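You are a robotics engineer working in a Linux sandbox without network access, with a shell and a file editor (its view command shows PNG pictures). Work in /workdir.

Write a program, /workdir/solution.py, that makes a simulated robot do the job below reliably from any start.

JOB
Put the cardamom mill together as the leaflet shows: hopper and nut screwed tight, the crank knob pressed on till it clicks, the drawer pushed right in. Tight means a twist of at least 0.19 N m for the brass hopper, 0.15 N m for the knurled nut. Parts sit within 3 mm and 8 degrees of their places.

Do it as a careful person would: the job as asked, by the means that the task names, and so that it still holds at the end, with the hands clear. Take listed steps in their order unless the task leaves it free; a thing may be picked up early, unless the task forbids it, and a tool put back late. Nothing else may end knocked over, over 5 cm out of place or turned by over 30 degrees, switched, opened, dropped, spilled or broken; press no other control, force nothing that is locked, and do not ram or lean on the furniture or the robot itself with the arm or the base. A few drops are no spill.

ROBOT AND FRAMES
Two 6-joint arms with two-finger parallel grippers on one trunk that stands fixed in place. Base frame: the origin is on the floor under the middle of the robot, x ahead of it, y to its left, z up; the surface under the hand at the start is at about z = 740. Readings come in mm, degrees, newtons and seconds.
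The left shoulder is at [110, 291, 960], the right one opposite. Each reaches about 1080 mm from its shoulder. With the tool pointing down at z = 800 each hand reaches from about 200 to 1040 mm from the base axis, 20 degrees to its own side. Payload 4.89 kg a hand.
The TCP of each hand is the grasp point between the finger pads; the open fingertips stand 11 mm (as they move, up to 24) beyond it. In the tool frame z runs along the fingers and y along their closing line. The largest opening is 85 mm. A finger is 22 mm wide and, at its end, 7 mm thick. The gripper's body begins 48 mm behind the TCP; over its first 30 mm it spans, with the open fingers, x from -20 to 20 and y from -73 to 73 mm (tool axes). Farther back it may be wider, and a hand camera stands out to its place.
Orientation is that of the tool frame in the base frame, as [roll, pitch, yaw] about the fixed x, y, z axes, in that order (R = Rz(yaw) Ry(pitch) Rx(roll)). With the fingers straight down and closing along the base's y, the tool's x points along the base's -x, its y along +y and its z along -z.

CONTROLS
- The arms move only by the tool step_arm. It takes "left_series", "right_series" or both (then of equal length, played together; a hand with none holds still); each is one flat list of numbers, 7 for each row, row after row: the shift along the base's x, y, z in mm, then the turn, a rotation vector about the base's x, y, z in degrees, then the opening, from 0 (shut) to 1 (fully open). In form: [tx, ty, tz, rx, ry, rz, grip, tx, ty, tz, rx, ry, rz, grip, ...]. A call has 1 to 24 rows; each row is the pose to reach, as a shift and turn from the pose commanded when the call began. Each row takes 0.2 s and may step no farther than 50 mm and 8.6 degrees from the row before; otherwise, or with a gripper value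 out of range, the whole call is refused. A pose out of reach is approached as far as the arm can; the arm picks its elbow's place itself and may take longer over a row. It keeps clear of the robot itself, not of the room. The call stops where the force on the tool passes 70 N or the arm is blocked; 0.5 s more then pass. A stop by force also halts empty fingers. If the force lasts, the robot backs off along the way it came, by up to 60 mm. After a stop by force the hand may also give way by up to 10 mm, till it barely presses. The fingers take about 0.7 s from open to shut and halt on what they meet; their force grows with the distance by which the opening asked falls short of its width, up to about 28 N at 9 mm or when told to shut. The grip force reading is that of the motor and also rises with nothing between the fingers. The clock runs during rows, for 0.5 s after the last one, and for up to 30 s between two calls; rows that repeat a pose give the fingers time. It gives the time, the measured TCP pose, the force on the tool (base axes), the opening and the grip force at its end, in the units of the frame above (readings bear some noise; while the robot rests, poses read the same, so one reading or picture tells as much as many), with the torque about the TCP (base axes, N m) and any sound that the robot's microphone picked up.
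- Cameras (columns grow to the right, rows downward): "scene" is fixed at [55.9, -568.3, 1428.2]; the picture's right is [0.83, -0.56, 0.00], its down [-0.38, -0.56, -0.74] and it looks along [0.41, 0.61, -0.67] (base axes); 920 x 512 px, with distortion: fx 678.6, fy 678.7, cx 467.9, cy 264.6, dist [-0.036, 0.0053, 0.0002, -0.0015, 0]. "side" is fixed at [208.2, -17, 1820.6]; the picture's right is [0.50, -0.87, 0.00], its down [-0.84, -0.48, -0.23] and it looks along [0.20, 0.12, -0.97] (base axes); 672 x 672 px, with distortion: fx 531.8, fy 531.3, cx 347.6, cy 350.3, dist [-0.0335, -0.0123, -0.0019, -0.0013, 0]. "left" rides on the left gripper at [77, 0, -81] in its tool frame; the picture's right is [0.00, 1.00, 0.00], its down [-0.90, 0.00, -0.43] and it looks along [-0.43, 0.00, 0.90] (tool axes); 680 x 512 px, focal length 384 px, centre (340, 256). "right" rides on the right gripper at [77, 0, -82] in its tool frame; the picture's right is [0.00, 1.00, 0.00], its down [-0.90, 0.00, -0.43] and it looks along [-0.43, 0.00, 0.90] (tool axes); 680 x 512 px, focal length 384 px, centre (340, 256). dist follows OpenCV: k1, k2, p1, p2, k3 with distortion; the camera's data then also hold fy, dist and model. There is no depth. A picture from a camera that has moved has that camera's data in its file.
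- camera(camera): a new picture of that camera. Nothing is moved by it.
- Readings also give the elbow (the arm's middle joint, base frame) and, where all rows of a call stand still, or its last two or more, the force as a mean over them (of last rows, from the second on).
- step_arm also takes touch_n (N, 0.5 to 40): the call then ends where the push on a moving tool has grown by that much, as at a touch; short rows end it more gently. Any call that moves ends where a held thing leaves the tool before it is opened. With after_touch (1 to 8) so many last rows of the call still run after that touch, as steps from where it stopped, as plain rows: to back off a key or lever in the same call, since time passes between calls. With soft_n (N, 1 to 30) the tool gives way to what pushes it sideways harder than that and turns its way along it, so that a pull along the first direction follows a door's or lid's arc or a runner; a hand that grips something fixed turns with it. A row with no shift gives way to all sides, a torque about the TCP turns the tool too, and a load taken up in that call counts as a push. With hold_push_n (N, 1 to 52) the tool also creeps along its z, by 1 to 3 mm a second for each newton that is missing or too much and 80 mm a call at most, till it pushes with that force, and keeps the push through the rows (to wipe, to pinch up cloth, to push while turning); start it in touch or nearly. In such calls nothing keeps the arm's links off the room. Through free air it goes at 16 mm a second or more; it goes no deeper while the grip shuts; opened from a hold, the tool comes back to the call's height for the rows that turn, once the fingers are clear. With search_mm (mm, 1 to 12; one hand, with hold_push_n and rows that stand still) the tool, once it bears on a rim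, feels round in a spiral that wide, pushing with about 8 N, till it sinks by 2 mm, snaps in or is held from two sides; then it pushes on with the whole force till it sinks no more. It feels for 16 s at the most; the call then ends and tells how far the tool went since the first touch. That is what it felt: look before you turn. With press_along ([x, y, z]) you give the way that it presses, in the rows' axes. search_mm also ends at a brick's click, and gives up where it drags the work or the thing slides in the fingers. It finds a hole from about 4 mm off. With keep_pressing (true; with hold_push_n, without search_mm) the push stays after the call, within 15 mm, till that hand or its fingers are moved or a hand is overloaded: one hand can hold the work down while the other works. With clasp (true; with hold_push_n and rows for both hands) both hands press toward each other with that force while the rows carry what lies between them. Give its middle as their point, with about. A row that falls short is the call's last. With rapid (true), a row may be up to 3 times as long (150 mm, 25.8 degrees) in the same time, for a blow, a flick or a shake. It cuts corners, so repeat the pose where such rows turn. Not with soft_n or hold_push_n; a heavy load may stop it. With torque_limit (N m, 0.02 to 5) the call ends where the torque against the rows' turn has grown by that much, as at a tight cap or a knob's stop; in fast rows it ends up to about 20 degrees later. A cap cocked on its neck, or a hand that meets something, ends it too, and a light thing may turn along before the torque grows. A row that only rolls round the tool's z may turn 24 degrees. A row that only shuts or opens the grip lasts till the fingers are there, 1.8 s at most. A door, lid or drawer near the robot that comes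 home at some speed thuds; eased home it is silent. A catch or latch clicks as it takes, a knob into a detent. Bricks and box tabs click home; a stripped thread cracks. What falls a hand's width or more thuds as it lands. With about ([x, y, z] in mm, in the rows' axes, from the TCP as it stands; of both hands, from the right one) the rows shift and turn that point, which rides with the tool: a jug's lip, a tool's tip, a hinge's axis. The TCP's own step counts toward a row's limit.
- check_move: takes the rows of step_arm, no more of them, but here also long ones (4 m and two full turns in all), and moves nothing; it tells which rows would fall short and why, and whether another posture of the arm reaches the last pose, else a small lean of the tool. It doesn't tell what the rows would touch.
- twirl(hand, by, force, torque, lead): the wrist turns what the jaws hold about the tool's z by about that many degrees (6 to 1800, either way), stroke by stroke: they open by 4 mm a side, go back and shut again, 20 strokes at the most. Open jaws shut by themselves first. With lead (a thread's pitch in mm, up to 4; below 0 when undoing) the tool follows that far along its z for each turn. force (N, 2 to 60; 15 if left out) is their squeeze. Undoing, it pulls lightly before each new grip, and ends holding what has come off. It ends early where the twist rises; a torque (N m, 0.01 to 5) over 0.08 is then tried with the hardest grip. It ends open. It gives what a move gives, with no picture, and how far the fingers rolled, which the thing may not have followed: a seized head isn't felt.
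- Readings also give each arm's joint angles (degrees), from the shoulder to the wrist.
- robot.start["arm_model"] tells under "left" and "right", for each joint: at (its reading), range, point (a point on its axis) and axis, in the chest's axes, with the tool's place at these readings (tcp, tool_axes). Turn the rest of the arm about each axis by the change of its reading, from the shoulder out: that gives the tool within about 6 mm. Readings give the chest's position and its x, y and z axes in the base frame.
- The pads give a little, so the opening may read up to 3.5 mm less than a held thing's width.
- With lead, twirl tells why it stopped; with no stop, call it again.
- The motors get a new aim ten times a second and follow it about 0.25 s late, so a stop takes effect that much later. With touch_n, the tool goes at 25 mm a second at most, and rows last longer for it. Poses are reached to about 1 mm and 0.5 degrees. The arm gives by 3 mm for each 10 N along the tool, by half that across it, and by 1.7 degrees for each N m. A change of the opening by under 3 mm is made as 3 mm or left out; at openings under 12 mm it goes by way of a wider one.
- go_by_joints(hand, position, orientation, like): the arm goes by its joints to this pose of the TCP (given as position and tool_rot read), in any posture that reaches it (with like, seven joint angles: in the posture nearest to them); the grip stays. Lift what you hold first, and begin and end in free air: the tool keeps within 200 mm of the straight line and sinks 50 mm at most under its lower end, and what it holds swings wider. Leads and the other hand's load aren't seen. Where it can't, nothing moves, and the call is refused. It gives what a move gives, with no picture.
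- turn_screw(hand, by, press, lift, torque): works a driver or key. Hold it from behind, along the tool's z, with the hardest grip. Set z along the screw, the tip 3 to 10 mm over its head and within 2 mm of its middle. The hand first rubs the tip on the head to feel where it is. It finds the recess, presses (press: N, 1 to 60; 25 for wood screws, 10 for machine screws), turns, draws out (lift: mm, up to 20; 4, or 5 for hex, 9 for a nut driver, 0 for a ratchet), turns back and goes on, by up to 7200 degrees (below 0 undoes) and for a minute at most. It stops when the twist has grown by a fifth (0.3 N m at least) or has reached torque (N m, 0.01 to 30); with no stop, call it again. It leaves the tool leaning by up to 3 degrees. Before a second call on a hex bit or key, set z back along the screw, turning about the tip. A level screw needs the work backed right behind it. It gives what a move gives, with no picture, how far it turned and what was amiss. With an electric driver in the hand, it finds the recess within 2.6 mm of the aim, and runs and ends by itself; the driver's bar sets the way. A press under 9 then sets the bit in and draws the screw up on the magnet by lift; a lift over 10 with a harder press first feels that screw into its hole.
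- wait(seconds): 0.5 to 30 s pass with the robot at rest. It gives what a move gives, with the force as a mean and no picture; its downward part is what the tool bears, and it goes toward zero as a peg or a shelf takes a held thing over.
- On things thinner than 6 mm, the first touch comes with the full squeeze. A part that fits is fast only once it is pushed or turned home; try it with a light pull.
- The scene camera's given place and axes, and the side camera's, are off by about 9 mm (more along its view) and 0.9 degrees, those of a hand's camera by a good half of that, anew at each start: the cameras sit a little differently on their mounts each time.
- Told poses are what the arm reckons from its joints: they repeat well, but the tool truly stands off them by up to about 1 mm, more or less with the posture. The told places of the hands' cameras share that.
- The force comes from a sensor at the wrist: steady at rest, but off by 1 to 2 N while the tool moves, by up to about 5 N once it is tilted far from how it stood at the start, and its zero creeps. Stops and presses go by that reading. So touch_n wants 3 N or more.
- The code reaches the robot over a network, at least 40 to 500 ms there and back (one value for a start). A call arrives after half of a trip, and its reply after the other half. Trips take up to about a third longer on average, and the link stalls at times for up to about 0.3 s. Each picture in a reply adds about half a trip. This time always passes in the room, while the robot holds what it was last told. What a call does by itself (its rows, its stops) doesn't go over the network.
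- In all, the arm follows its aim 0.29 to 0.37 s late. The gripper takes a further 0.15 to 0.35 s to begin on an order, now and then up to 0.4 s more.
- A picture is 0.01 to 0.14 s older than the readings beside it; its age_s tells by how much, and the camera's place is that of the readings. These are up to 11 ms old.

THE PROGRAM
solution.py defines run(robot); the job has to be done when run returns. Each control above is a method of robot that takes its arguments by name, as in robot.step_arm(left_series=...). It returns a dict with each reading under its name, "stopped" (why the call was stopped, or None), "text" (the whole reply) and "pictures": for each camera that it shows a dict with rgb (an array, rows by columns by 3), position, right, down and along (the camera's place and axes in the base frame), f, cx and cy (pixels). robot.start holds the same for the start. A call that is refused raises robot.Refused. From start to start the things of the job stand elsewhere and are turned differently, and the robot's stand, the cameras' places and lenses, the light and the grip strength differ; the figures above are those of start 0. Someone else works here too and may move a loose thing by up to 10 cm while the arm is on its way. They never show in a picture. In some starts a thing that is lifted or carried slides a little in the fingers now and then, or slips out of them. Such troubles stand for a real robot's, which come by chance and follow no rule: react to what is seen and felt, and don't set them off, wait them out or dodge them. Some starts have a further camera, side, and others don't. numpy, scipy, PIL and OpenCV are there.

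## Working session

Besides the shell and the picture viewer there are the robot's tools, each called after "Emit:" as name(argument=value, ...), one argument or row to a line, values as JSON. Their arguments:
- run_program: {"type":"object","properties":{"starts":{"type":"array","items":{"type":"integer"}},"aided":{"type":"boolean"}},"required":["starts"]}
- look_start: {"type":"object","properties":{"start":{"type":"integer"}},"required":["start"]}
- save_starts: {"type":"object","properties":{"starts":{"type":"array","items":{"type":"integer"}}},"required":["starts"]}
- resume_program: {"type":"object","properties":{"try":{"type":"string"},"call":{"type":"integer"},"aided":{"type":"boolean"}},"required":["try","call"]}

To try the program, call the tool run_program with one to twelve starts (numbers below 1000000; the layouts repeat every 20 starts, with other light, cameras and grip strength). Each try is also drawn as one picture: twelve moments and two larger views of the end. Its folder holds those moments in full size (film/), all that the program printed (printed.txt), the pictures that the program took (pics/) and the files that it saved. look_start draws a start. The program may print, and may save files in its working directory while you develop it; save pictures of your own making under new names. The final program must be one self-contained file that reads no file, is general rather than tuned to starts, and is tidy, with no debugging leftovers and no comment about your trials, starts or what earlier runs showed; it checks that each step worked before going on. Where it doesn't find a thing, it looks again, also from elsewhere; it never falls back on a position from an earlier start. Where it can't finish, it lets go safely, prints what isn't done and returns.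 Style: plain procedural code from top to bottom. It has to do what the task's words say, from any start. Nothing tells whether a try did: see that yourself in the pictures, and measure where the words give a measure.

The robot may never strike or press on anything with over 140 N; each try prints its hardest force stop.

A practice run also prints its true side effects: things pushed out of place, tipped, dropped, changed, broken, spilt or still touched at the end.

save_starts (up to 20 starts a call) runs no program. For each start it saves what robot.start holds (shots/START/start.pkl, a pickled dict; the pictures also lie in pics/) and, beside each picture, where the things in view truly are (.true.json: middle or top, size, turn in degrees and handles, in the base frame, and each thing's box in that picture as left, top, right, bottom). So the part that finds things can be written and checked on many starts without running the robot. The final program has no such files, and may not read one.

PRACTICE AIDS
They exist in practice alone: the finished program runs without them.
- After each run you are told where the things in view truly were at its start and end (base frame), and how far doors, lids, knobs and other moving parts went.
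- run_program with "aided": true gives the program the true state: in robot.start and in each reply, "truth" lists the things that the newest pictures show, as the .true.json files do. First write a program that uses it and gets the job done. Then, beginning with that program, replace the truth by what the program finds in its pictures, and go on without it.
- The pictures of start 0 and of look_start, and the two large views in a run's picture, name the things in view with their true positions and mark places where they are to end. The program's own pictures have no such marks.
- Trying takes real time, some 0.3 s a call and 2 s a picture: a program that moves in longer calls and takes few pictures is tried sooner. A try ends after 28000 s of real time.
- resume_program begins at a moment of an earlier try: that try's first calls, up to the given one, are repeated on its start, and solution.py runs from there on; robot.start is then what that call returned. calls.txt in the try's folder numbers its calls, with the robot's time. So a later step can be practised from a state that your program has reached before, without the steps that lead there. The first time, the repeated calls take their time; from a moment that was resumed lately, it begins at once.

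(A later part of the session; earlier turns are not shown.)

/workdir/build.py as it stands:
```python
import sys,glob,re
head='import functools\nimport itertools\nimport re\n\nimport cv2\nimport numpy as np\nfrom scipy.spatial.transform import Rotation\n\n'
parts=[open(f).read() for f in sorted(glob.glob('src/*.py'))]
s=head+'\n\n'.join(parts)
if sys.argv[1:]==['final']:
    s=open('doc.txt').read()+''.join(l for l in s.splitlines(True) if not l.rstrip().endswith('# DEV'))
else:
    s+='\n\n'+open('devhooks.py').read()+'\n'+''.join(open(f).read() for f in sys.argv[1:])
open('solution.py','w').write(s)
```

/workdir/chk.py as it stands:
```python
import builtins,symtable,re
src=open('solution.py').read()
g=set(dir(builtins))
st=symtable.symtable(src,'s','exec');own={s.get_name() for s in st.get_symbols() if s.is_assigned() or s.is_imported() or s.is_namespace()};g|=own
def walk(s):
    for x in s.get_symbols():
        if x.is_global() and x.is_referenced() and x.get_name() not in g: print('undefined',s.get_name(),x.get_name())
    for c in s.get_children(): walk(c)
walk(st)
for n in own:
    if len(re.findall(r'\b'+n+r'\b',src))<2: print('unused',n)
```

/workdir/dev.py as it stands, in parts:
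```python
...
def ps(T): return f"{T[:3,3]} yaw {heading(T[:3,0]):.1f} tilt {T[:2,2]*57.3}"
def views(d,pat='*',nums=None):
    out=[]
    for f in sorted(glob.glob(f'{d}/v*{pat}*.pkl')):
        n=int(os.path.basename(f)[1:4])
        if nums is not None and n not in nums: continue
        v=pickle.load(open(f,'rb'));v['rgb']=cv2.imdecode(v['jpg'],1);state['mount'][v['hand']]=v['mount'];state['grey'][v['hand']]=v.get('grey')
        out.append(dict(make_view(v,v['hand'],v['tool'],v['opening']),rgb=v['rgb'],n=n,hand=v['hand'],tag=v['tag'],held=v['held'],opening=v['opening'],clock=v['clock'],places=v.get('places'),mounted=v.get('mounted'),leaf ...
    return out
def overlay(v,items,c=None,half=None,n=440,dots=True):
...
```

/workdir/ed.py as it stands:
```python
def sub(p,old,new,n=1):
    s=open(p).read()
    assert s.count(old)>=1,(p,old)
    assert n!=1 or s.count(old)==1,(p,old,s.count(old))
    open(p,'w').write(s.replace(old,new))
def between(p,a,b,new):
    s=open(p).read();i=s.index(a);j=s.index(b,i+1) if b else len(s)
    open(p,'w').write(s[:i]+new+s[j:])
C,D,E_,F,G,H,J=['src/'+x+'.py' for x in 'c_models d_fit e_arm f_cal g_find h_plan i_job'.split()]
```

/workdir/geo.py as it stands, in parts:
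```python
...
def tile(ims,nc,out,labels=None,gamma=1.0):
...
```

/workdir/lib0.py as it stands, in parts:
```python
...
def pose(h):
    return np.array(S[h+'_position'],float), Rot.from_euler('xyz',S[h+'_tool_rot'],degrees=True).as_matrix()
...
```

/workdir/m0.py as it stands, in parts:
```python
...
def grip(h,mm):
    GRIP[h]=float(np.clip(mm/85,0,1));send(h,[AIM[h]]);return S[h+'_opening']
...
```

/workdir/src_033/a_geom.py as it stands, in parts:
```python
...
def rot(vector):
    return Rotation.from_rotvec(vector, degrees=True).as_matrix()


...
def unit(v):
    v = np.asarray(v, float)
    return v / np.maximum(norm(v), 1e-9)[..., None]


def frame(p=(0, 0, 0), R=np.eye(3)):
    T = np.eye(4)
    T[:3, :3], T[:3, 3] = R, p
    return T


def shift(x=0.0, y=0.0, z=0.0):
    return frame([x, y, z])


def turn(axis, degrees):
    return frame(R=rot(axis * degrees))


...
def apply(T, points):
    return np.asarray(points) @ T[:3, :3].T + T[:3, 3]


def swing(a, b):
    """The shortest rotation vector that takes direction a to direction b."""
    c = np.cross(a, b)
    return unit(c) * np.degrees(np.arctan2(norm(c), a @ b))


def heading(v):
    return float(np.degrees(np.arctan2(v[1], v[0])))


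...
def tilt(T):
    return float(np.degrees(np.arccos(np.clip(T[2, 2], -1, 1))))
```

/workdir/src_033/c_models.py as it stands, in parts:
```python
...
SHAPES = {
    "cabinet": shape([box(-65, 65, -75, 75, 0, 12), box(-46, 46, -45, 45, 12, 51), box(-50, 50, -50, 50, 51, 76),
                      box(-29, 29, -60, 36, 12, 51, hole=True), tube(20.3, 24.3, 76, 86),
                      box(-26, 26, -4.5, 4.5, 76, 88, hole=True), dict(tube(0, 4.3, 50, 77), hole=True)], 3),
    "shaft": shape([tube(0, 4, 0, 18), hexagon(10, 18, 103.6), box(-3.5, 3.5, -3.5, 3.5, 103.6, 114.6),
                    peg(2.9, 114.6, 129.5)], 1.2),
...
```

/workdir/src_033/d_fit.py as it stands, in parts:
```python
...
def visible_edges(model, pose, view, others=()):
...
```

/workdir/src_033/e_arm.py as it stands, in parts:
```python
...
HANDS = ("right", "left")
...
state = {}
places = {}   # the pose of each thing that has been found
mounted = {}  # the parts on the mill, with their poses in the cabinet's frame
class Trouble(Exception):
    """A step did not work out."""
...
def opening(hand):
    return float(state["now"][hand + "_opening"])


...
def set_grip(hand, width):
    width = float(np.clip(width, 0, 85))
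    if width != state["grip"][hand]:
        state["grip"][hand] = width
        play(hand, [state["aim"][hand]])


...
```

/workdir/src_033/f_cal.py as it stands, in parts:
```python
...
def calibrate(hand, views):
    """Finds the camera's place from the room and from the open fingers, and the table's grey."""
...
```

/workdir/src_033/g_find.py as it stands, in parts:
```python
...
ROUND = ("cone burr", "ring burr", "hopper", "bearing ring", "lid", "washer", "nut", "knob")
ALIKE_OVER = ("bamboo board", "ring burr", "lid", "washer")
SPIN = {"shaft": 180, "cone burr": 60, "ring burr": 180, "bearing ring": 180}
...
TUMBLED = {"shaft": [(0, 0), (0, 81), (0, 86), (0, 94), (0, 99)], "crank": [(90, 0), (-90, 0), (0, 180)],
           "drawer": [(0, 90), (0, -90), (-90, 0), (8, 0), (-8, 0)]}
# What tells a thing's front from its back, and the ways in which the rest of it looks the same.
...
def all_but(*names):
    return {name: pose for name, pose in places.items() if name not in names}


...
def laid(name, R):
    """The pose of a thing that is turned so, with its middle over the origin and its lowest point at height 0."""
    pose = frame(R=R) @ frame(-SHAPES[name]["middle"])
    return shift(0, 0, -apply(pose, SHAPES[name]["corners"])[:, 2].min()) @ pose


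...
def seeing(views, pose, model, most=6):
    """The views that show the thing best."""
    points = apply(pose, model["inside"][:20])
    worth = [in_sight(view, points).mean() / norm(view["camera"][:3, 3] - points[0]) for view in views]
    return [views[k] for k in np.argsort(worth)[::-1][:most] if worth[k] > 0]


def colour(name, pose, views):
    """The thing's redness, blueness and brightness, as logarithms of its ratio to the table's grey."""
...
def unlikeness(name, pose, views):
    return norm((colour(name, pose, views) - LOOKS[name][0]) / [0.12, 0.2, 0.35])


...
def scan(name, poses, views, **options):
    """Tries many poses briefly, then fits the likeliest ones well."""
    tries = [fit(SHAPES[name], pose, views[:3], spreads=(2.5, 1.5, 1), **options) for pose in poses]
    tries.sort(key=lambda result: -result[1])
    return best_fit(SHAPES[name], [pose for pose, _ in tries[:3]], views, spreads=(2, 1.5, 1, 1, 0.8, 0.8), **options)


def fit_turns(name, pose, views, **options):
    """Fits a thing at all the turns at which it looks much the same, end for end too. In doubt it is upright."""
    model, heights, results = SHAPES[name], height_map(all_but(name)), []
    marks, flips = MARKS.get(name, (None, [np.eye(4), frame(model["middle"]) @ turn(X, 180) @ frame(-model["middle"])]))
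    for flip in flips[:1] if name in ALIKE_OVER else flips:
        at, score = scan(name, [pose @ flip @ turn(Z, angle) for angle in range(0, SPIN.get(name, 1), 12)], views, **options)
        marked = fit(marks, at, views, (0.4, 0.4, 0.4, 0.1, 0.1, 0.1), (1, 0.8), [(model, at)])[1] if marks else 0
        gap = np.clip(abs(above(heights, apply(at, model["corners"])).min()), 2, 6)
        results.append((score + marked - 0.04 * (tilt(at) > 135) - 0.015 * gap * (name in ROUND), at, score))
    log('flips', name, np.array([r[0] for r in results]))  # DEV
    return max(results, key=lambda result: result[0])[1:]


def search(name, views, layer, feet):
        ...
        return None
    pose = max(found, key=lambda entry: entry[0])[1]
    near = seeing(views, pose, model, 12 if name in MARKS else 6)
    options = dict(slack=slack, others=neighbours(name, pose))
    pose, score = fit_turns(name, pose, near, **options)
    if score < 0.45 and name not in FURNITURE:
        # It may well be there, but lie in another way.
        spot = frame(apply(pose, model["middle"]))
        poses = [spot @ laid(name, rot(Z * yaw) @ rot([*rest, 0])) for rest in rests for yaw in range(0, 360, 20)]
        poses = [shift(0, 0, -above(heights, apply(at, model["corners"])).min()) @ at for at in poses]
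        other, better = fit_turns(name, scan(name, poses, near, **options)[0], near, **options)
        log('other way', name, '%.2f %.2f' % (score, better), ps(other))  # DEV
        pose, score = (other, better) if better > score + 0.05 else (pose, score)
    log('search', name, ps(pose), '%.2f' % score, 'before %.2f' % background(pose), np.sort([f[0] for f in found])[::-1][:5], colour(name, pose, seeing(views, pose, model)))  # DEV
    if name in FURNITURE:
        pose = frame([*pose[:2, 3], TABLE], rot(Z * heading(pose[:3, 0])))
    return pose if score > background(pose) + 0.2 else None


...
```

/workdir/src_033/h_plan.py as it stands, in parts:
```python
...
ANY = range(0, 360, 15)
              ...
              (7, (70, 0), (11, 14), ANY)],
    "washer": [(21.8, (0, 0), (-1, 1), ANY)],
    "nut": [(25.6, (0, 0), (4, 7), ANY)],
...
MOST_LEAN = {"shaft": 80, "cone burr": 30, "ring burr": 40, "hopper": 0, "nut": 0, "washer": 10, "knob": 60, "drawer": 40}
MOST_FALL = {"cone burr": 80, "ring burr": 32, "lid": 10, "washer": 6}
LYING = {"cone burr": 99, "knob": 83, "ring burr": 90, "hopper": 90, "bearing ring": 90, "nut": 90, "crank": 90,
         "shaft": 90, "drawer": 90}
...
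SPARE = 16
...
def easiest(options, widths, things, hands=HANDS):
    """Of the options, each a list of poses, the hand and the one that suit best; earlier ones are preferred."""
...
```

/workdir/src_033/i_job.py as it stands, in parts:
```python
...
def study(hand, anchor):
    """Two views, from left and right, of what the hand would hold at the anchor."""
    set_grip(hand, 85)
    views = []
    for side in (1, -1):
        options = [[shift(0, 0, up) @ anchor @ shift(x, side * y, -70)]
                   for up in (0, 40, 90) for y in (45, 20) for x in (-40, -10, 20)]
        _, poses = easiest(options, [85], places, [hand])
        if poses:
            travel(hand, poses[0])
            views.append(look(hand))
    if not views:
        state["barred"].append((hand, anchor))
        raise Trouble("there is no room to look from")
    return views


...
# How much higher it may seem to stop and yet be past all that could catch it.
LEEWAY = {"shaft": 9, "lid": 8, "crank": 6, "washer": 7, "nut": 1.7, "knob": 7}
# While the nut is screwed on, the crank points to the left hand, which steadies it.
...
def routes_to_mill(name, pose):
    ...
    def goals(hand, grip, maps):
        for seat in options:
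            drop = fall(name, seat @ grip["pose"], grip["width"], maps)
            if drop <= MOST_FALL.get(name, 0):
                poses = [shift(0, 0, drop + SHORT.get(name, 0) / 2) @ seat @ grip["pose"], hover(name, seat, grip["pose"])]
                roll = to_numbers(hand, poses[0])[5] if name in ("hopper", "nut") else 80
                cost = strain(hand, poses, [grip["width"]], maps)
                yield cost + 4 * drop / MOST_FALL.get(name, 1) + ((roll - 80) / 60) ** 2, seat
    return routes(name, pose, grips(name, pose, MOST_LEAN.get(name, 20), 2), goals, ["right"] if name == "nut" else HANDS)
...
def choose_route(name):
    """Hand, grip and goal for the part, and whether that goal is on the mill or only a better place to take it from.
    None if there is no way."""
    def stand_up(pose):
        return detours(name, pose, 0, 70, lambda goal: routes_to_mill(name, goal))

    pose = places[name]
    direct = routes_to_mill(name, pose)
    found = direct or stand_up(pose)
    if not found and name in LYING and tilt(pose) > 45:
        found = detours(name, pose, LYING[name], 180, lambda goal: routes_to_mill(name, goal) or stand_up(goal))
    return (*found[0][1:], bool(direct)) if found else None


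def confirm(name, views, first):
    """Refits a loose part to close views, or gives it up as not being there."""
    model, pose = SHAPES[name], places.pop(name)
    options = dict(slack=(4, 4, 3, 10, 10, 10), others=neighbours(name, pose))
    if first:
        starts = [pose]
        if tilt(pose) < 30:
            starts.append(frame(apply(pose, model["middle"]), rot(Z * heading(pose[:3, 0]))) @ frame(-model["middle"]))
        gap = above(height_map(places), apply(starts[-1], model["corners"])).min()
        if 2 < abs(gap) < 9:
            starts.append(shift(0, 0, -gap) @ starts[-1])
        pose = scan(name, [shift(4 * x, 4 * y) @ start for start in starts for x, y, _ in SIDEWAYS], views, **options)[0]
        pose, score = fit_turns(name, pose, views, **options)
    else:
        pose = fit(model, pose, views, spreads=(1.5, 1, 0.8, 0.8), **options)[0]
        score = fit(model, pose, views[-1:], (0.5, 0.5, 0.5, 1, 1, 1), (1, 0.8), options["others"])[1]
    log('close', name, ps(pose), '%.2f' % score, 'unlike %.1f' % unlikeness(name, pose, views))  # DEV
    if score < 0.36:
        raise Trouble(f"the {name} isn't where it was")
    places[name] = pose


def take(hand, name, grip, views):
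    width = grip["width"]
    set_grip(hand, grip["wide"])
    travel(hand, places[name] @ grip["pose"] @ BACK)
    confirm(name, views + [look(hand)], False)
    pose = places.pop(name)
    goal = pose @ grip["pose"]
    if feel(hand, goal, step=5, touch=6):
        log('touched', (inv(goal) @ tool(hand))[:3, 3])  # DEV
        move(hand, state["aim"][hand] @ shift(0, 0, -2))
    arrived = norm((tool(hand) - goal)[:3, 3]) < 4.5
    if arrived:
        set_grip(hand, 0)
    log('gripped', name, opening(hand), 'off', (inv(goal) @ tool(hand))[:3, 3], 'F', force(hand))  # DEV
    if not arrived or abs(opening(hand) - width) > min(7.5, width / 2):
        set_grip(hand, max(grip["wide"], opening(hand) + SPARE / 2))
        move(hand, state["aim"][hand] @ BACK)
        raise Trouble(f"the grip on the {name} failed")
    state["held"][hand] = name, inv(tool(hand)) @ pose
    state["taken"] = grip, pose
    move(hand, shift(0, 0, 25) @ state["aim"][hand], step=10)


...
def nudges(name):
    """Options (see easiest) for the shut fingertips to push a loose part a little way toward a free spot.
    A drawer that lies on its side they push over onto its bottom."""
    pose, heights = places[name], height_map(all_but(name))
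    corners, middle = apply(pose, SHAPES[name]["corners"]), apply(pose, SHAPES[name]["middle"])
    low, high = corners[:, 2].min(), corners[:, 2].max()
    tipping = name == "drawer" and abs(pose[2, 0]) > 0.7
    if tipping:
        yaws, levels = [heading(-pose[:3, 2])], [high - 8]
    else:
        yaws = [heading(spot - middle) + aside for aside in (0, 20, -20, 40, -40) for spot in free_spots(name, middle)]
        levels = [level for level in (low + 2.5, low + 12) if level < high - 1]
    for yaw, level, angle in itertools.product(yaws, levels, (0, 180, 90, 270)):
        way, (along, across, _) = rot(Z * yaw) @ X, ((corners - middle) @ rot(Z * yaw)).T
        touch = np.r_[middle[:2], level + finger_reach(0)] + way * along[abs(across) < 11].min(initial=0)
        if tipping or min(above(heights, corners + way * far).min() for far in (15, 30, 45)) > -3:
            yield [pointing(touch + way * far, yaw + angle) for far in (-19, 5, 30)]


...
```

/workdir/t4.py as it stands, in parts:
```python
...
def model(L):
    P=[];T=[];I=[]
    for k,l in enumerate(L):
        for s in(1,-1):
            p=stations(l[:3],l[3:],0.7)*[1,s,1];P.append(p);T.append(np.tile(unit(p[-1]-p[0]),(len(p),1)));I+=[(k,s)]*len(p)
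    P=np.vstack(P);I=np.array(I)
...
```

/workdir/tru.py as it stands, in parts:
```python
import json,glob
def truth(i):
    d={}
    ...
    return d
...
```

```bash
cd /workdir && cat > p41.py <<'E'
from ed import *
sub(G,'''           "drawer": [(0, 90), (0, -90), (-90, 0), (8, 0), (-8, 0)]}''',
'''           "drawer": [(0, 90), (0, -90), (-90, 0), (8, 0), (-8, 0)], **dict.fromkeys(DISCS, [(0, 90)])}''')
sub(G,'''ALIKE_OVER = (''','''DISCS = ("bearing ring", "lid", "washer")
ALIKE_OVER = (''')
sub(G,'''        results.append((score + marked - 0.04 * (tilt(at) > 135) - 0.015 * gap * (name in ROUND), at, score))''',
'''        overturned = (tilt(at) > 135) * (0.2 if marks else 0.04)
        results.append((score + marked - overturned - 0.015 * gap * (name in ROUND), at, score))''')
sub(J,'''        options = [[shift(0, 0, up) @ anchor @ shift(x, side * y, -70)]
                   for up in (0, 40, 90) for y in (45, 20) for x in (-40, -10, 20)]
        _, poses = easiest(options, [85], places, [hand])
''','''        options = [[shift(0, 0, up - spare) @ anchor @ shift(x, side * y, -70) for spare in (0, 5)]
                   for up in (0, 20, 45, 90) for y in (45, 20) for x in (-40, -10, 20)]
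        _, poses = easiest(options, range(0, 86, 17), places, [hand])  # the fingers may go on to any opening there
''')
sub(J,'''                yield cost + 4 * drop / MOST_FALL.get(name, 1) + ((roll - 80) / 60) ** 2, seat''',
'''                yield cost + 4 * max(0, drop - 2) / MOST_FALL.get(name, 1) + ((roll - 80) / 60) ** 2, seat''')
sub(J,'''    pose = places[name]
    direct = routes_to_mill(name, pose)
''','''    pose = places[name]
    if name not in LYING and 45 < tilt(pose) < 135:
        return None
    direct = routes_to_mill(name, pose)
''')
sub(J,'''def confirm(name, views, first):''','''def levelled(name, pose):
    middle = SHAPES[name]["middle"]
    return frame(apply(pose, middle), rot(Z * heading(pose[:3, 0]))) @ frame(-middle)


def confirm(name, views, first):''')
sub(J,'''        starts = [pose]
        if tilt(pose) < 30:
            starts.append(frame(apply(pose, model["middle"]), rot(Z * heading(pose[:3, 0]))) @ frame(-model["middle"]))
''','''        starts = [pose, levelled(name, pose)] if tilt(pose) < 30 else [pose]
''')
sub(J,'''        raise Trouble(f"the {name} isn't where it was")
    places[name] = pose
''','''        raise Trouble(f"the {name} isn't where it was")
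    places[name] = levelled(name, pose) if name in ROUND and tilt(pose) < 6 else pose
''')
sub(J,'''    A drawer that lies on its side they push over onto its bottom."""''','''    A drawer on its side, or a disc on its rim, they push over onto its bottom."""''')
sub(J,'''    tipping = name == "drawer" and abs(pose[2, 0]) > 0.7
    if tipping:
        yaws, levels = [heading(-pose[:3, 2])], [high - 8]
''','''    tipping = abs(pose[2, 0]) > 0.7 if name == "drawer" else name in DISCS and 70 < tilt(pose) < 110
    if tipping:
        yaws, levels = [heading(-pose[:3, 2]) + angle for angle in (0, 180)[:1 + (name in ALIKE_OVER)]], [high - 8]
''')
E
python3 p41.py && python3 build.py && python3 chk.py; export OMP_NUM_THREADS=1 OPENBLAS_NUM_THREADS=1; python3 t23.py runs/033_start150 washer 60 72 84; cat t9.py t15.py
```

```text
unused run
unused json
unused os
## washer 60 2 flips washer [0.21]
flips washer [0.38]
other way washer 0.30 0.41 [455.33  94.78 763.22] yaw -2.8 tilt [56.91 -5.93]
search washer [455.33  94.78 763.22] yaw -2.8 tilt [56.91 -5.93] 0.41 before 0.18 [0.08 0.08 0.08 0.05 0.05] [ 0.17 -0.02 -0.26]
  8s
## washer 60 4 flips washer [0.28]
flips washer [0.38]
other way washer 0.36 0.42 [553.61 319.43 758.12] yaw 2.8 tilt [57.29  0.14]
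search washer [553.61 319.43 758.12] yaw 2.8 tilt [57.29  0.14] 0.42 before 0.18 [0.11 0.11 0.08 0.07 0.06] [ 0.04  0.   -0.48]
  10s
## washer 72 2 flips washer [0.21]
flips washer [0.37]
other way washer 0.30 0.40 [460.41  98.01 763.98] yaw -3.4 tilt [-56.93   6.06]
search washer [460.41  98.01 763.98] yaw -3.4 tilt [-56.93   6.06] 0.40 before 0.18 [0.07 0.04 0.04 0.03 0.02] [ 0.29 -0.1  -0.46]
  7s
## washer 72 4 flips washer [0.28]
flips washer [0.3]
other way washer 0.36 0.37 [558.41 295.43 756.43] yaw 174.3 tilt [-57.27  -0.6 ]
search washer [556.84 290.02 753.28] yaw 4.3 tilt [-54.69  -2.21] 0.36 before 0.18 [0.08 0.08 0.07 0.04 0.04] [ 0.08 -0.05 -0.39]
  9s
## washer 84 2 flips washer [0.23]
flips washer [0.31]
other way washer 0.32 0.34 [389.09 -62.36 761.21] yaw 123.4 tilt [ -6.41 -56.93]
search washer [388.53 -66.06 750.12] yaw 88.5 tilt [ 7.03 56.86] 0.32 before 0.18 [0.1  0.07 0.07 0.06 0.06] [ 0.08 -0.08 -0.14]
  7s
## washer 84 4 flips washer [0.28]
flips washer [0.4]
other way washer 0.34 0.43 [553.66 278.56 759.48] yaw 0.0 tilt [57.28 -0.83]
search washer [553.66 278.56 759.48] yaw 0.0 tilt [57.28 -0.83] 0.43 before 0.18 [0.13 0.12 0.08 0.05 0.03] [ 0.02  0.01 -0.36]
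  9s
from dev import *
def choose(n):
    r=choose_route(n)
    if r is None: raise Trouble("no way")
    return r
import sys
QUIET[0]=1
for i in map(int,sys.argv[1:]):
    t0=time.time();P,SHAPES['leaflet'],_,_=pickle.load(open(f'places{i}.pkl','rb'));places.clear();places.update(P);mounted.clear()
    state['breadth']=max([600] + [abs(places[name][1, 3]) + 390 for name in FURNITURE if name in places])
    C=places['cabinet'];G=place_for_cabinet();out=f'{i}: '
    if G is not None: out+='SHIFT '+ps(inv(C)@G)[:30];C=places['cabinet']=G
    for n in SEATS:
        try:
            for k in range(3):
                hand,g,goal,direct=choose(n);state['hand']=hand;grip=g['pose']
                a,b=to_numbers(hand,places[n]@grip),to_numbers(hand,goal@grip)
                out+=f" | {n[:4]} {hand[0]}{'' if direct else ' STAGE'} {norm(a[3:5]):.0f}/{norm(b[3:5]):.0f}"+(f" c{g['cost']}" if g['cost']>.3 else '')
                if direct:
                    d=fall(n,goal@grip,g['width'],room(all_but(n)))
                    if d>3: out+=f' f{d:.0f}'
                places[n]=goal
                if direct: break
        except Trouble as e: out+=f' | {e}';places[n]=seats(n)[0]
        mounted[n]=inv(C)@places[n]
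        if n=='knob':
            A=C@turn(Z,heading(C[:3,0])-heading(places['crank'][:3,0]))@inv(C)
            crank=places['crank'];poses=[pointing(apply(crank, [62, 0, 4]), heading(crank[:3, 0]), lean) @ shift(0, 0, -23) for lean in (60, 52,45)]
            out+=' fork '+''.join('+' if easiest([[pose, pose @ BACK]], [45], all_but("crank","knob"), ["left"])[0] else '-' for pose in poses)
            for m in('crank','knob'): places[m]=A@places[m]
    h,p=easiest(pushes(C,52),[0],all_but('drawer'));out+=f" push {h} {norm(to_numbers(h,p[0])[3:5]) if h else -1:.0f}"
    print(out,'%.0fs'%(time.time()-t0),flush=True)
"""planner stress test with dropped parts: t15.py seed n"""
from dev import *
def choose(n):
    r=choose_route(n)
    if r is None: raise Trouble("no way")
    return r
import sys,collections
QUIET[0]=1
rng=np.random.default_rng(int(sys.argv[1]));res=collections.defaultdict(list);bad=[]
names=list(SEATS)
RESTS={'shaft':[90,90,0],'cone burr':[0,99,99,180],'ring burr':[0,90],'hopper':[0,90,180],'bearing ring':[0,180],'lid':[0],'crank':[0,170,90,-90],'washer':[0],'nut':[0,90,180],'knob':[0,83,83,180],'drawer':[0,180,-90]}
for it in range(int(sys.argv[2])):
    i=rng.integers(20);n=names[it%len(names)] if len(sys.argv)<4 else sys.argv[3]
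    P,SHAPES['leaflet'],_,_=pickle.load(open(f'places{i}.pkl','rb'));places.clear();places.update(P);mounted.clear()
    state['breadth']=max([600] + [abs(places[name][1, 3]) + 390 for name in FURNITURE if name in places])
    G=place_for_cabinet() if i in(3,8) else None
    if G is not None: places['cabinet']=G
    C=places['cabinet']
    for m in names[:names.index(n)]: places[m]=seats(m)[0];mounted[m]=inv(C)@places[m]
    rest=rng.choice(RESTS[n]);H=height_map(all_but(n));o=places[n][:3,3]
    for _ in range(100):
        p=o+(C[:3,3]-o)*rng.uniform(0,0.8)+rng.normal(0,35,3)
        T=turn(Z,rng.uniform(0,360))@turn(X if n in('crank','drawer') and abs(rest)==90 else Y,rest)@frame(-SHAPES[n]['middle']);T[:2,3]+=p[:2]
        c=apply(T,SHAPES[n]['corners']);h=c[:,2]-above(H,c)
        if h.max()==h.min() and h.max()<755: T[2,3]+=h.max()-c[:,2].min();break
    else: continue
    places[n]=T;t0=time.time();out='loop'
    try:
        for k in range(4):
            hand,g,goal,direct=choose(n);places[n]=goal
            if direct: out=str(k);break
    except Trouble: out='NO'
    if out in('NO','loop'): bad.append((int(i),n,T))
    res[n,int(rest)].append(out+('(%.0fs)'%(time.time()-t0) if time.time()-t0>12 else ''))
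for k in sorted(res): print(k,' '.join(res[k]))
pickle.dump(bad,open(f'bad{sys.argv[1]}.pkl','wb'))
```

```bash
cd /workdir && cat > t28.py <<'E'
from dev import *
d='runs/033_start150';name='washer';m=SHAPES[name]
V0=views(d,nums=range(1,13));state['grey'].clear()
for h in HANDS: calibrate(h,[v for v in V0 if v['hand']==h])
ims=[]
for n0 in (60,72,84):
    V=views(d,nums=range(n0,n0+12));places.clear();places.update(V[-1]['places']);places.pop(name,None)
    poses=[shift(383,-127,750)@laid(name,rot(Z*y)@rot(Y*90)) for y in range(0,180,10)]
    near=seeing(V,poses[0],m)
    p,s=scan(name,poses,near,slack=(4,4,3,10,10,10))
    print(apply(p,m['middle']),ps(p),s,colour(name,p,near),unlikeness(name,p,near),[len(visible_edges(m,p,v)[0]) for v in near],len(m['corners']))
    if n0<80: ims+=[overlay(v,[(m,p)],half=30,n=300,dots=k) for v in near for k in (0,1)]
tile(ims,6,'/tmp/o.png')
E
python3 t28.py
```

```text
cal right [ 76.29  -1.16 -80.05] fingers [-0.41 -0.1  -0.08] 0.95
cal left [ 80.09   1.65 -87.69] fingers [ 0.16 -0.02  0.54] 0.94
[ 382.63 -126.87  760.53] [ 383.15 -128.8   760.56] yaw -99.0 tilt [-14.81  55.35] 0.48223198735787 [ 0.19 -0.26 -0.29] 2.7653659291493553 [131, 136, 136, 145] 364
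[ 382.53 -127.07  760.16] [ 382.99 -129.02  760.17] yaw -140.9 tilt [-13.25  55.75] 0.4907557277832306 [ 0.19 -0.26 -0.28] 2.7247640813927636 [116, 134, 136, 118, 143, 106] 364
[ 382.47 -126.91  760.46] [ 382.9  -128.86  760.47] yaw -148.3 tilt [-12.46  55.93] 0.48938792033039547 [ 0.19 -0.27 -0.19] 2.636274720784214 [133, 136, 139, 130] 364
```

View /tmp/o.png

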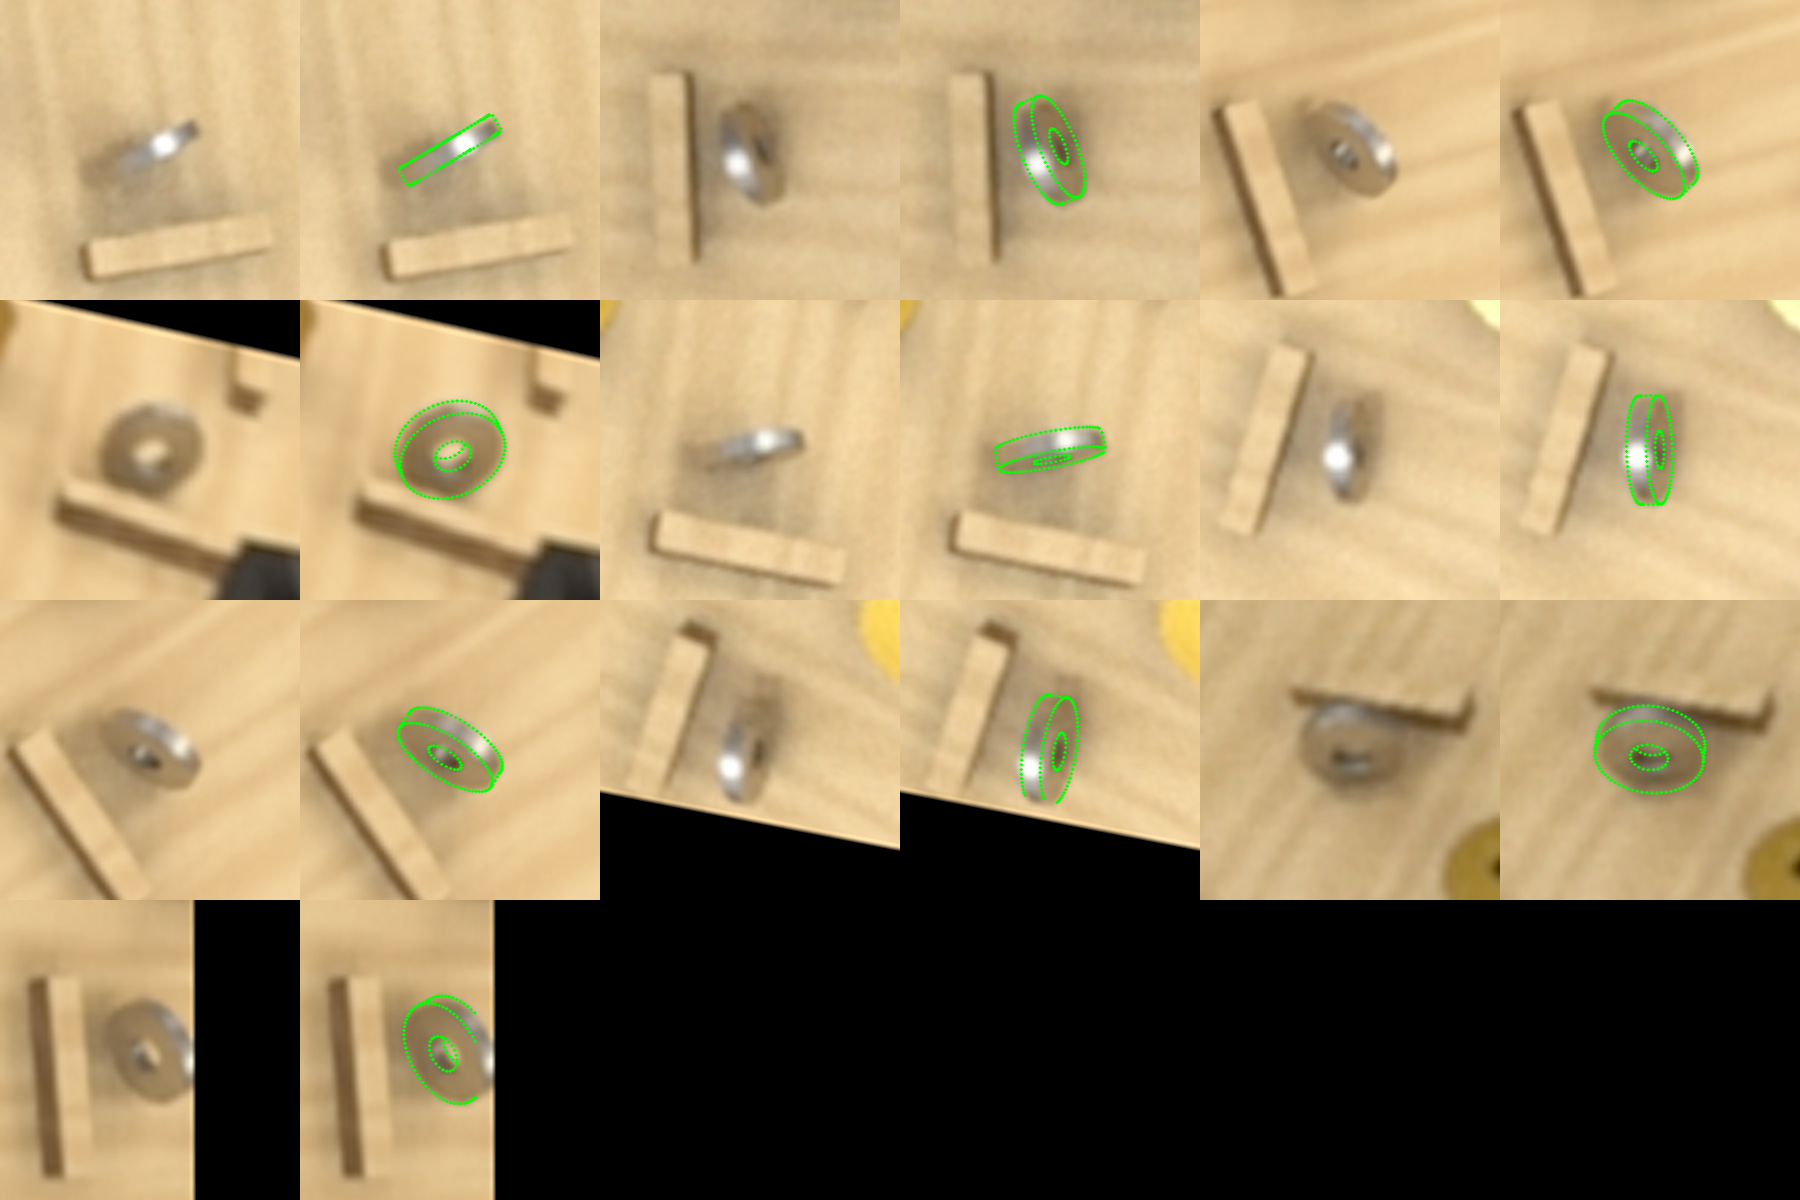

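```bash
cd /workdir && cat > p42.py <<'E'
from ed import *
sub(G,''', **dict.fromkeys(DISCS, [(0, 90)])}''',''', "bearing ring": [(0, 90)], "lid": [(0, 90)]}''')
sub(G,'''        poses = [spot @ laid(name, rot(Z * yaw) @ rot([*rest, 0])) for rest in rests for yaw in range(0, 360, 20)]
''','''        poses = [spot @ laid(name, rot(Z * yaw) @ rot([*rest, 0]))
                 for rest in {*rests, (0, 90)} for yaw in range(0, 360, 20)]
''')
E
python3 p42.py && python3 build.py && python3 chk.py; export OMP_NUM_THREADS=1 OPENBLAS_NUM_THREADS=1; python3 t23.py runs/033_start150 washer 60 72 84 96 | grep -v "^flips\|^  "
```

```text
unused json
unused os
unused run
## washer 60 2 flips washer [0.19]
other way washer 0.28 0.25 [ 531.93 -124.22  767.65] yaw -3.7 tilt [29.98 -8.4 ]
search washer [ 534.25 -124.74  759.29] yaw 166.1 tilt [-16.94   5.9 ] 0.28 before 0.18 [0.05 0.05 0.04 0.02 0.02] [ 0.18 -0.3   0.07]
## washer 60 4 flips washer [0.18]
other way washer 0.27 0.27 [ 530.73 -119.46  759.92] yaw -124.5 tilt [  3.37 -12.63]
search washer [ 530.82 -119.39  759.87] yaw -1.9 tilt [  2.52 -13.26] 0.27 before 0.18 [0.05 0.05 0.04 0.02 0.02] [ 0.17 -0.29  0.13]
## washer 72 2 flips washer [0.18]
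other way washer 0.26 0.28 [ 384.94 -120.91  753.34] yaw -80.1 tilt [  8.49 -30.79]
search washer [ 385.   -122.14  752.85] yaw 3.0 tilt [ 5.38 -2.53] 0.26 before 0.18 [0.04 0.04 0.02 0.01 0.01] [ 0.18 -0.27 -0.14]
## washer 72 4 flips washer [0.18]
other way washer 0.26 0.28 [ 384.91 -120.89  753.37] yaw -80.2 tilt [  8.65 -30.82]
search washer [ 384.99 -122.1   752.88] yaw 2.0 tilt [ 5.6  -2.89] 0.26 before 0.18 [0.04 0.04 0.01 0.01 0.  ] [ 0.18 -0.27 -0.14]
## washer 84 2 flips washer [0.22]
other way washer 0.31 0.29 [ 385.4  -121.69  753.53] yaw -99.4 tilt [  1.96 -23.43]
search washer [ 384.82 -121.79  751.14] yaw 0.1 tilt [  7.23 -12.22] 0.31 before 0.18 [0.05 0.03 0.03 0.03 0.01] [ 0.18 -0.27 -0.11]
## washer 84 4 flips washer [0.22]
other way washer 0.31 0.29 [ 385.4  -121.69  753.53] yaw -99.4 tilt [  1.96 -23.43]
search washer [ 384.82 -121.79  751.14] yaw 0.1 tilt [  7.23 -12.22] 0.31 before 0.18 [0.05 0.03 0.03 0.01 0.01] [ 0.18 -0.27 -0.11]
## washer 96 2 flips washer [0.21]
other way washer 0.30 0.29 [ 385.1  -121.59  752.82] yaw -80.1 tilt [  4.03 -28.28]
search washer [ 384.77 -121.71  751.11] yaw 1.3 tilt [ 10.05 -15.45] 0.30 before 0.18 [0.06 0.04 0.02 0.01 0.01] [ 0.18 -0.28 -0.13]
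## washer 96 4 flips washer [0.21]
other way washer 0.30 0.29 [ 385.1  -121.59  752.82] yaw -80.1 tilt [  4.03 -28.28]
search washer [ 384.77 -121.71  751.11] yaw 1.3 tilt [ 10.05 -15.45] 0.30 before 0.18 [0.06 0.03 0.01 0.01 0.01] [ 0.18 -0.28 -0.13]
```

```bash
cd /workdir && cat > p43.py <<'E'
from ed import *
sub(G,'''        poses = [spot @ laid(name, rot(Z * yaw) @ rot([*rest, 0]))
                 for rest in {*rests, (0, 90)} for yaw in range(0, 360, 20)]
''','''        poses = [spot @ turn(Z, yaw) @ shift(aside) @ laid(name, rot([*rest, 0]))
                 for rest in {*rests, (0, 90)} for yaw in range(0, 360, 20) for aside in (-5, 0, 5)]
''')
E
python3 p43.py && python3 build.py && python3 chk.py; export OMP_NUM_THREADS=1 OPENBLAS_NUM_THREADS=1; python3 t23.py runs/033_start150 washer 60 72 84 96 | grep -v "^flips"
```

```text
unused json
unused os
unused run
## washer 60 2 flips washer [0.19]
other way washer 0.28 0.27 [ 530.75 -119.49  760.03] yaw 119.7 tilt [  3.05 -12.1 ]
search washer [ 534.25 -124.74  759.29] yaw 166.1 tilt [-16.94   5.9 ] 0.28 before 0.18 [0.05 0.05 0.04 0.02 0.02] [ 0.18 -0.3   0.07]
  7s
## washer 60 4 flips washer [0.18]
other way washer 0.27 0.27 [ 522.85 -119.63  774.26] yaw -10.8 tilt [56.69 -8.14]
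search washer [ 530.82 -119.39  759.87] yaw -1.9 tilt [  2.52 -13.26] 0.27 before 0.18 [0.05 0.05 0.04 0.02 0.02] [ 0.17 -0.29  0.13]
  10s
## washer 72 2 flips washer [0.18]
other way washer 0.26 0.49 [ 383.   -129.01  760.19] yaw -142.5 tilt [-13.29  55.74]
search washer [ 383.   -129.01  760.19] yaw -142.5 tilt [-13.29  55.74] 0.49 before 0.18 [0.04 0.04 0.02 0.01 0.01] [ 0.19 -0.27 -0.28]
  7s
## washer 72 4 flips washer [0.18]
other way washer 0.26 0.49 [ 382.99 -129.01  760.18] yaw -137.1 tilt [-13.26  55.74]
search washer [ 382.99 -129.01  760.18] yaw -137.1 tilt [-13.26  55.74] 0.49 before 0.18 [0.04 0.04 0.01 0.01 0.  ] [ 0.19 -0.26 -0.28]
  10s
## washer 84 2 flips washer [0.22]
other way washer 0.31 0.29 [ 385.4  -121.69  753.53] yaw -99.4 tilt [  1.96 -23.43]
search washer [ 384.82 -121.79  751.14] yaw 0.1 tilt [  7.23 -12.22] 0.31 before 0.18 [0.05 0.03 0.03 0.03 0.01] [ 0.18 -0.27 -0.11]
  6s
## washer 84 4 flips washer [0.22]
other way washer 0.31 0.29 [ 385.4  -121.69  753.53] yaw -99.4 tilt [  1.96 -23.43]
search washer [ 384.82 -121.79  751.14] yaw 0.1 tilt [  7.23 -12.22] 0.31 before 0.18 [0.05 0.03 0.03 0.01 0.01] [ 0.18 -0.27 -0.11]
  11s
## washer 96 2 flips washer [0.21]
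other way washer 0.30 0.51 [ 382.83 -128.9   760.37] yaw 123.0 tilt [-13.98  55.55]
search washer [ 382.83 -128.9   760.37] yaw 123.0 tilt [-13.98  55.55] 0.51 before 0.18 [0.06 0.04 0.02 0.01 0.01] [ 0.19 -0.26 -0.32]
  6s
## washer 96 4 flips washer [0.21]
other way washer 0.30 0.51 [ 382.83 -128.9   760.37] yaw 123.0 tilt [-13.98  55.55]
search washer [ 382.83 -128.9   760.37] yaw 123.0 tilt [-13.98  55.55] 0.51 before 0.18 [0.06 0.03 0.01 0.01 0.01] [ 0.19 -0.26 -0.32]
  9s
```

```bash
cd /workdir && cat > p44.py <<'E'
from ed import *
sub(J,'''        set_grip(hand, max(grip["wide"], opening(hand) + SPARE / 2))
''','''        set_grip(hand, opening(hand) + SPARE / 2)
''')
E
python3 p44.py && python3 build.py && python3 chk.py; export OMP_NUM_THREADS=1 OPENBLAS_NUM_THREADS=1; (python3 t9.py 0 1 2 3 4 5 6 7 8 9 > o0.txt &  python3 t9.py 10 11 12 13 14 15 16 17 18 19 > o1.txt; wait); cat o0.txt o1.txt
cat > t29.py <<'E'
from dev import *
v=views('runs/033_start150',nums=[95])[0];places.update(v['places']);SHAPES['leaflet']=v['leaflet'];mounted.update(v['mounted'])
places['washer']=frame([382.83,-128.9,760.37],rot(swing(Z,unit([-13.98,55.55,0.5]))))
print(choose_route('washer'))
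h,p=easiest(list(nudges('washer')),[0],all_but('washer'));print(h,[ps(q) for q in p])
E
python3 t29.py
```

```text
unused json
unused run
unused os
0:  | shaf r 0/0 | cone r 0/0 f26 | ring l 30/30 f3 | hopp l 1/0 | bear l 1/0 | lid l 10/10 | cran r 8/10 | wash r 2/0 | nut r 2/0 | knob r 1/0 fork +++ | draw l 30/30 push left 10 13s
1:  | shaf l 0/0 | cone r 1/0 f26 | ring l 30/30 f3 | hopp l 0/0 | bear l 1/0 | lid l 0/0 | cran r 5/10 | wash r 8/0 | nut r 1/0 | knob r 44/40 fork +++ | draw l 30/30 push left 10 9s
2:  | shaf r 0/0 | cone r STAGE 48/50 c0.6 | cone r 0/0 f26 | ring l 30/30 f3 | hopp l 15/0 | bear l 1/0 | lid l 0/0 | cran r 8/0 | wash r 3/0 | nut r 4/0 | knob r 0/0 fork +++ | draw l 10/10 push right 10 12s
3: SHIFT [-0. 40.  0.] yaw -12.0 tilt [ | shaf r 0/0 | cone r 0/0 f26 | ring l 30/30 f3 | hopp l 1/0 | bear l 1/0 | lid l 1/0 | cran r 21/20 c1.0 | wash r 1/0 | nut r 0/0 | knob r STAGE 44/70 | knob r 0/0 fork +++ | draw l STAGE 0/0 | draw r 10/10 push right 10 16s
4:  | shaf r 0/0 | cone r 2/0 f26 | ring l 15/30 f3 | hopp l 1/0 | bear l 0/0 | lid l 1/0 | cran r 10/10 c1.0 | wash r 2/0 | nut r 2/0 | knob r STAGE 42/70 | knob r 0/0 fork +++ | draw l 10/10 push left 10 12s
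5:  | shaf r 0/0 | cone r 1/0 f26 | ring l 30/30 | hopp l 1/0 | bear l 1/0 | lid l 1/0 | cran r 2/10 | wash r 3/0 | nut r 2/0 | knob r 23/60 fork +++ | draw r 10/10 push right 10 9s
6:  | shaf r 0/0 | cone r 1/0 f26 | ring l 30/30 f3 | hopp l 10/0 | bear l 1/0 | lid l 17/0 | cran r 8/0 | wash r 3/0 | nut r 2/0 | knob r 0/0 fork +++ | draw r 10/10 push right 10 9s
7:  | shaf r 0/0 | cone r 0/0 f26 | ring l 29/30 f3 | hopp l 1/0 | bear l 1/0 | lid l 1/0 | cran r 0/0 | wash r 3/0 | nut r 2/0 | knob r 43/40 fork +++ | draw l 10/10 push left 10 9s
8: SHIFT [ 0. 20.  0.] yaw -12.0 tilt [ | shaf l 0/0 | cone r 1/0 f26 | ring l 30/30 f3 | hopp l 0/0 | bear r 10/10 | lid l 1/0 | cran r 1/0 c1.0 | wash r 1/0 | nut r 2/0 | knob r 22/60 fork +++ | draw l 9/0 push left 10 8s
9:  | shaf r 0/0 | cone r 1/0 f26 | ring l 30/30 | hopp l 1/0 | bear l 0/0 | lid l 0/0 | cran r 0/0 | wash r 3/0 | nut r 1/0 | knob r 32/50 c1.2 fork +++ | draw r 10/10 push right 10 6s
10:  | shaf r 0/0 | cone r 3/30 | ring l 30/30 | hopp l 0/0 | bear l 1/0 | lid l 0/0 | cran r 20/20 c1.0 | wash r 2/0 | nut r 2/0 | knob r 43/40 fork +++ | draw r 0/0 push right 10 9s
11:  | shaf r 0/0 | cone r 1/0 f26 | ring l 30/30 f3 | hopp l 0/0 | bear l 0/0 | lid l 0/0 | cran r 9/0 c0.5 | wash r 6/0 | nut r 1/0 | knob r 0/0 fork +++ | draw r 10/10 push right 10 11s
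12:  | shaf r 0/0 | cone r 0/0 f26 | ring l 30/30 f3 | hopp l 1/0 | bear l 0/0 | lid l 12/0 | cran r 10/10 c1.0 | wash r 5/0 | nut r 2/0 | knob r 43/40 fork +++ | draw l 10/10 push left 10 9s
13:  | shaf r 0/0 | cone r 0/0 f26 | ring l 19/30 f3 | hopp l 16/0 | bear l 2/0 | lid l 0/0 | cran r 0/0 | wash r 7/0 | nut r 4/0 | knob r 34/50 fork +++ | draw l 10/10 push left 10 8s
14:  | shaf r 0/0 | cone r STAGE 39/60 c0.6 | cone r 0/0 f26 | ring l 17/30 f3 | hopp l 1/0 | bear l 0/0 | lid l 0/0 | cran r 1/0 c1.0 | wash r 4/0 | nut r 1/0 | knob r 0/0 fork +++ | draw l 0/0 push left 10 12s
15:  | shaf l 0/0 | cone r 1/0 f26 | ring l 30/30 f3 | hopp l 0/0 | bear l 1/0 | lid l 8/10 | cran r 3/0 | wash r 2/0 | nut r 2/0 | knob r 1/0 fork +++ | draw l STAGE 20/20 | draw l 0/0 push left 10 14s
16:  | shaf r 0/0 | cone r 1/0 f26 | ring r 30/30 f3 | hopp l 19/0 | bear l 1/0 | lid l 0/0 | cran r 7/0 c1.0 | wash r 5/0 | nut r 2/0 | knob r 23/60 c0.6 fork +++ | draw r 10/10 push right 10 9s
17:  | shaf r 0/0 | cone r 0/0 f26 | ring l 32/30 f3 | hopp l 10/0 | bear l 0/0 | lid l 12/0 | cran r 0/0 c1.0 | wash r 1/0 | nut r 1/0 | knob l 24/60 c1.2 fork +++ | draw l 10/10 push left 10 6s
18:  | shaf r 0/0 | cone r STAGE 47/50 c1.45 | cone r 0/0 f26 | ring r 16/30 f3 | hopp l 0/0 | bear l 0/0 | lid l 18/0 | cran r 0/0 | wash r 1/0 | nut r 4/0 | knob r STAGE 11/70 | knob r 0/0 fork +++ | draw r 10/10 push right 10 14s
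19:  | shaf r 10/10 | cone r 11/10 f26 | ring l 30/30 f3 | hopp l 1/0 | bear l 21/0 | lid l 0/0 | cran r 1/0 | wash r 1/0 | nut r 2/0 | knob r 33/50 fork +++ | draw r 10/10 push right 10 7s
None
right ['[ 377.19 -106.5   787.3 ] yaw 104.1 tilt [0. 0.]', '[ 383.05 -129.78  787.3 ] yaw 104.1 tilt [0. 0.]', '[ 389.15 -154.02  787.3 ] yaw 104.1 tilt [0. 0.]']
```

```bash
cd /workdir && cat > p45.py <<'E'
from ed import *
sub(J,'''4 * max(0, drop - 2) / MOST_FALL''','''4 * drop / MOST_FALL''')
sub(H,'''    "washer": [(21.8, (0, 0), (-1, 1), ANY)],''','''    "washer": [(21.8, (0, 0), (height,), ANY) for height in (-1, 1)],''')
sub(H,'''"lid": 10, "washer": 6}''','''"lid": 10, "washer": 8}''')
E
python3 p45.py && python3 build.py && python3 chk.py; export OMP_NUM_THREADS=1 OPENBLAS_NUM_THREADS=1; (python3 t9.py 0 1 2 3 4 5 6 7 8 9 > o0.txt &  python3 t9.py 10 11 12 13 14 15 16 17 18 19 > o1.txt; wait); cat o0.txt o1.txt | grep -o "ring [^|]*\|wash [^|]*" | paste - - | tr '\n' ';'; grep -h "peck washer" runs/028_start*/log.txt runs/033*/log.txt | cut -c1-130 | head -40
```

```text
unused run
unused os
unused json
ring l 30/30 	wash r 2/0 ;ring l 30/30 	wash r 8/0 ;ring l 30/30 	wash r 3/0 ;ring l 30/30 	wash r 1/0 ;ring l 15/30 	wash r 2/0 ;ring l 30/30 	wash r 3/0 ;ring l 30/30 	wash r 3/0 ;ring l 29/30 	wash r 3/0 ;ring l 30/30 	wash r 1/0 ;ring l 30/30 	wash r 3/0 ;ring l 30/30 	wash r 2/0 ;ring l 30/30 	wash r 6/0 ;ring l 30/30 	wash r 5/0 ;ring l 19/30 	wash r 7/0 ;ring l 17/30 	wash r 4/0 ;ring l 30/30 	wash r 2/0 ;ring r 30/30 	wash r 5/0 ;ring l 32/30 	wash r 1/0 ;ring r 16/30 	wash r 1/0 ;ring l 30/30 	wash r 1/0 ;[595 v75 c186] peck washer [0. 0. 0.] z 175.3 goal 175.2 F [ 0.  -0.1  0.8]
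[522 v60 c142] peck washer [0. 0. 0.] z 174.4 goal 174.2 F [-0.1 -0.5  2.3]
[532 v63 c153] peck washer [0. 0. 0.] z 175.2 goal 175.2 F [0.  1.1 0.5]
[531 v74 c158] peck washer [0. 0. 0.] z 173.9 goal 174.0 F [0.3 0.7 1.4]
[696 v69 c196] peck washer [0. 0. 0.] z 175.1 goal 174.9 F [-0.2  0.5  1.1]
[522 v60 c153] peck washer [0. 0. 0.] z 174.6 goal 174.2 F [ 0.1 -0.1  0.8]
[557 v63 c162] peck washer [0. 0. 0.] 3 z 174.8 goal 174.0 F [-0.8 -0.1  0.6] lat [0.35 0.01]
[676 v78 c174] peck washer [0. 0. 0.] 3 z 175.0 goal 175.0 F [0.5 0.2 0.3] lat [-0.01  0.83]
[590 v60 c182] peck washer [0. 0. 0.] 3 z 174.4 goal 174.2 F [0.1 0.  0.4] lat [ 0.5  -0.06]
[671 v75 c161] peck washer [0. 0. 0.] 3 z 173.3 goal 173.3 F [-0.7  0.3  0.6] lat [0.53 0.1 ]
[472 v60 c140] peck washer [0. 0. 0.] 3 z 172.5 goal 172.6 F [-0.1  0.5  1.7] lat [ 0.02 -0.03]
[608 v63 c152] peck washer [0. 0. 0.] 3 z 175.3 goal 175.0 F [ 0.2 -0.2  0.6] lat [ 0.46 -0.28]
[596 v60 c144] peck washer [0. 0. 0.] 3 z 173.4 goal 173.1 F [-0.7 -0.9  0.5] lat [ 0.34 -0.28]
[506 v60 c149] peck washer [0. 0. 0.] 3 z 174.8 goal 174.2 F [0.4 0.  0.2] lat [ 0.5 -0.1]
```

```bash
cd /workdir && cat > p46.py <<'E'
from ed import *
sub(H,'''"lid": 10, "washer": 8}''','''"lid": 10, "washer": 11}''')
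sub(J,'''"washer": 7, "nut": 1.7''','''"washer": 5, "nut": 1.7''')
E
python3 p46.py && python3 build.py && python3 chk.py
cat build.py
```

```text
unused run
unused os
unused json
import sys,glob,re
head='import functools\nimport itertools\nimport re\n\nimport cv2\nimport numpy as np\nfrom scipy.spatial.transform import Rotation\n\n'
parts=[open(f).read() for f in sorted(glob.glob('src/*.py'))]
s=head+'\n\n'.join(parts)
if sys.argv[1:]==['final']:
    s=open('doc.txt').read()+''.join(l for l in s.splitlines(True) if not l.rstrip().endswith('# DEV'))
else:
    s+='\n\n'+open('devhooks.py').read()+'\n'+''.join(open(f).read() for f in sys.argv[1:])
open('solution.py','w').write(s)
```

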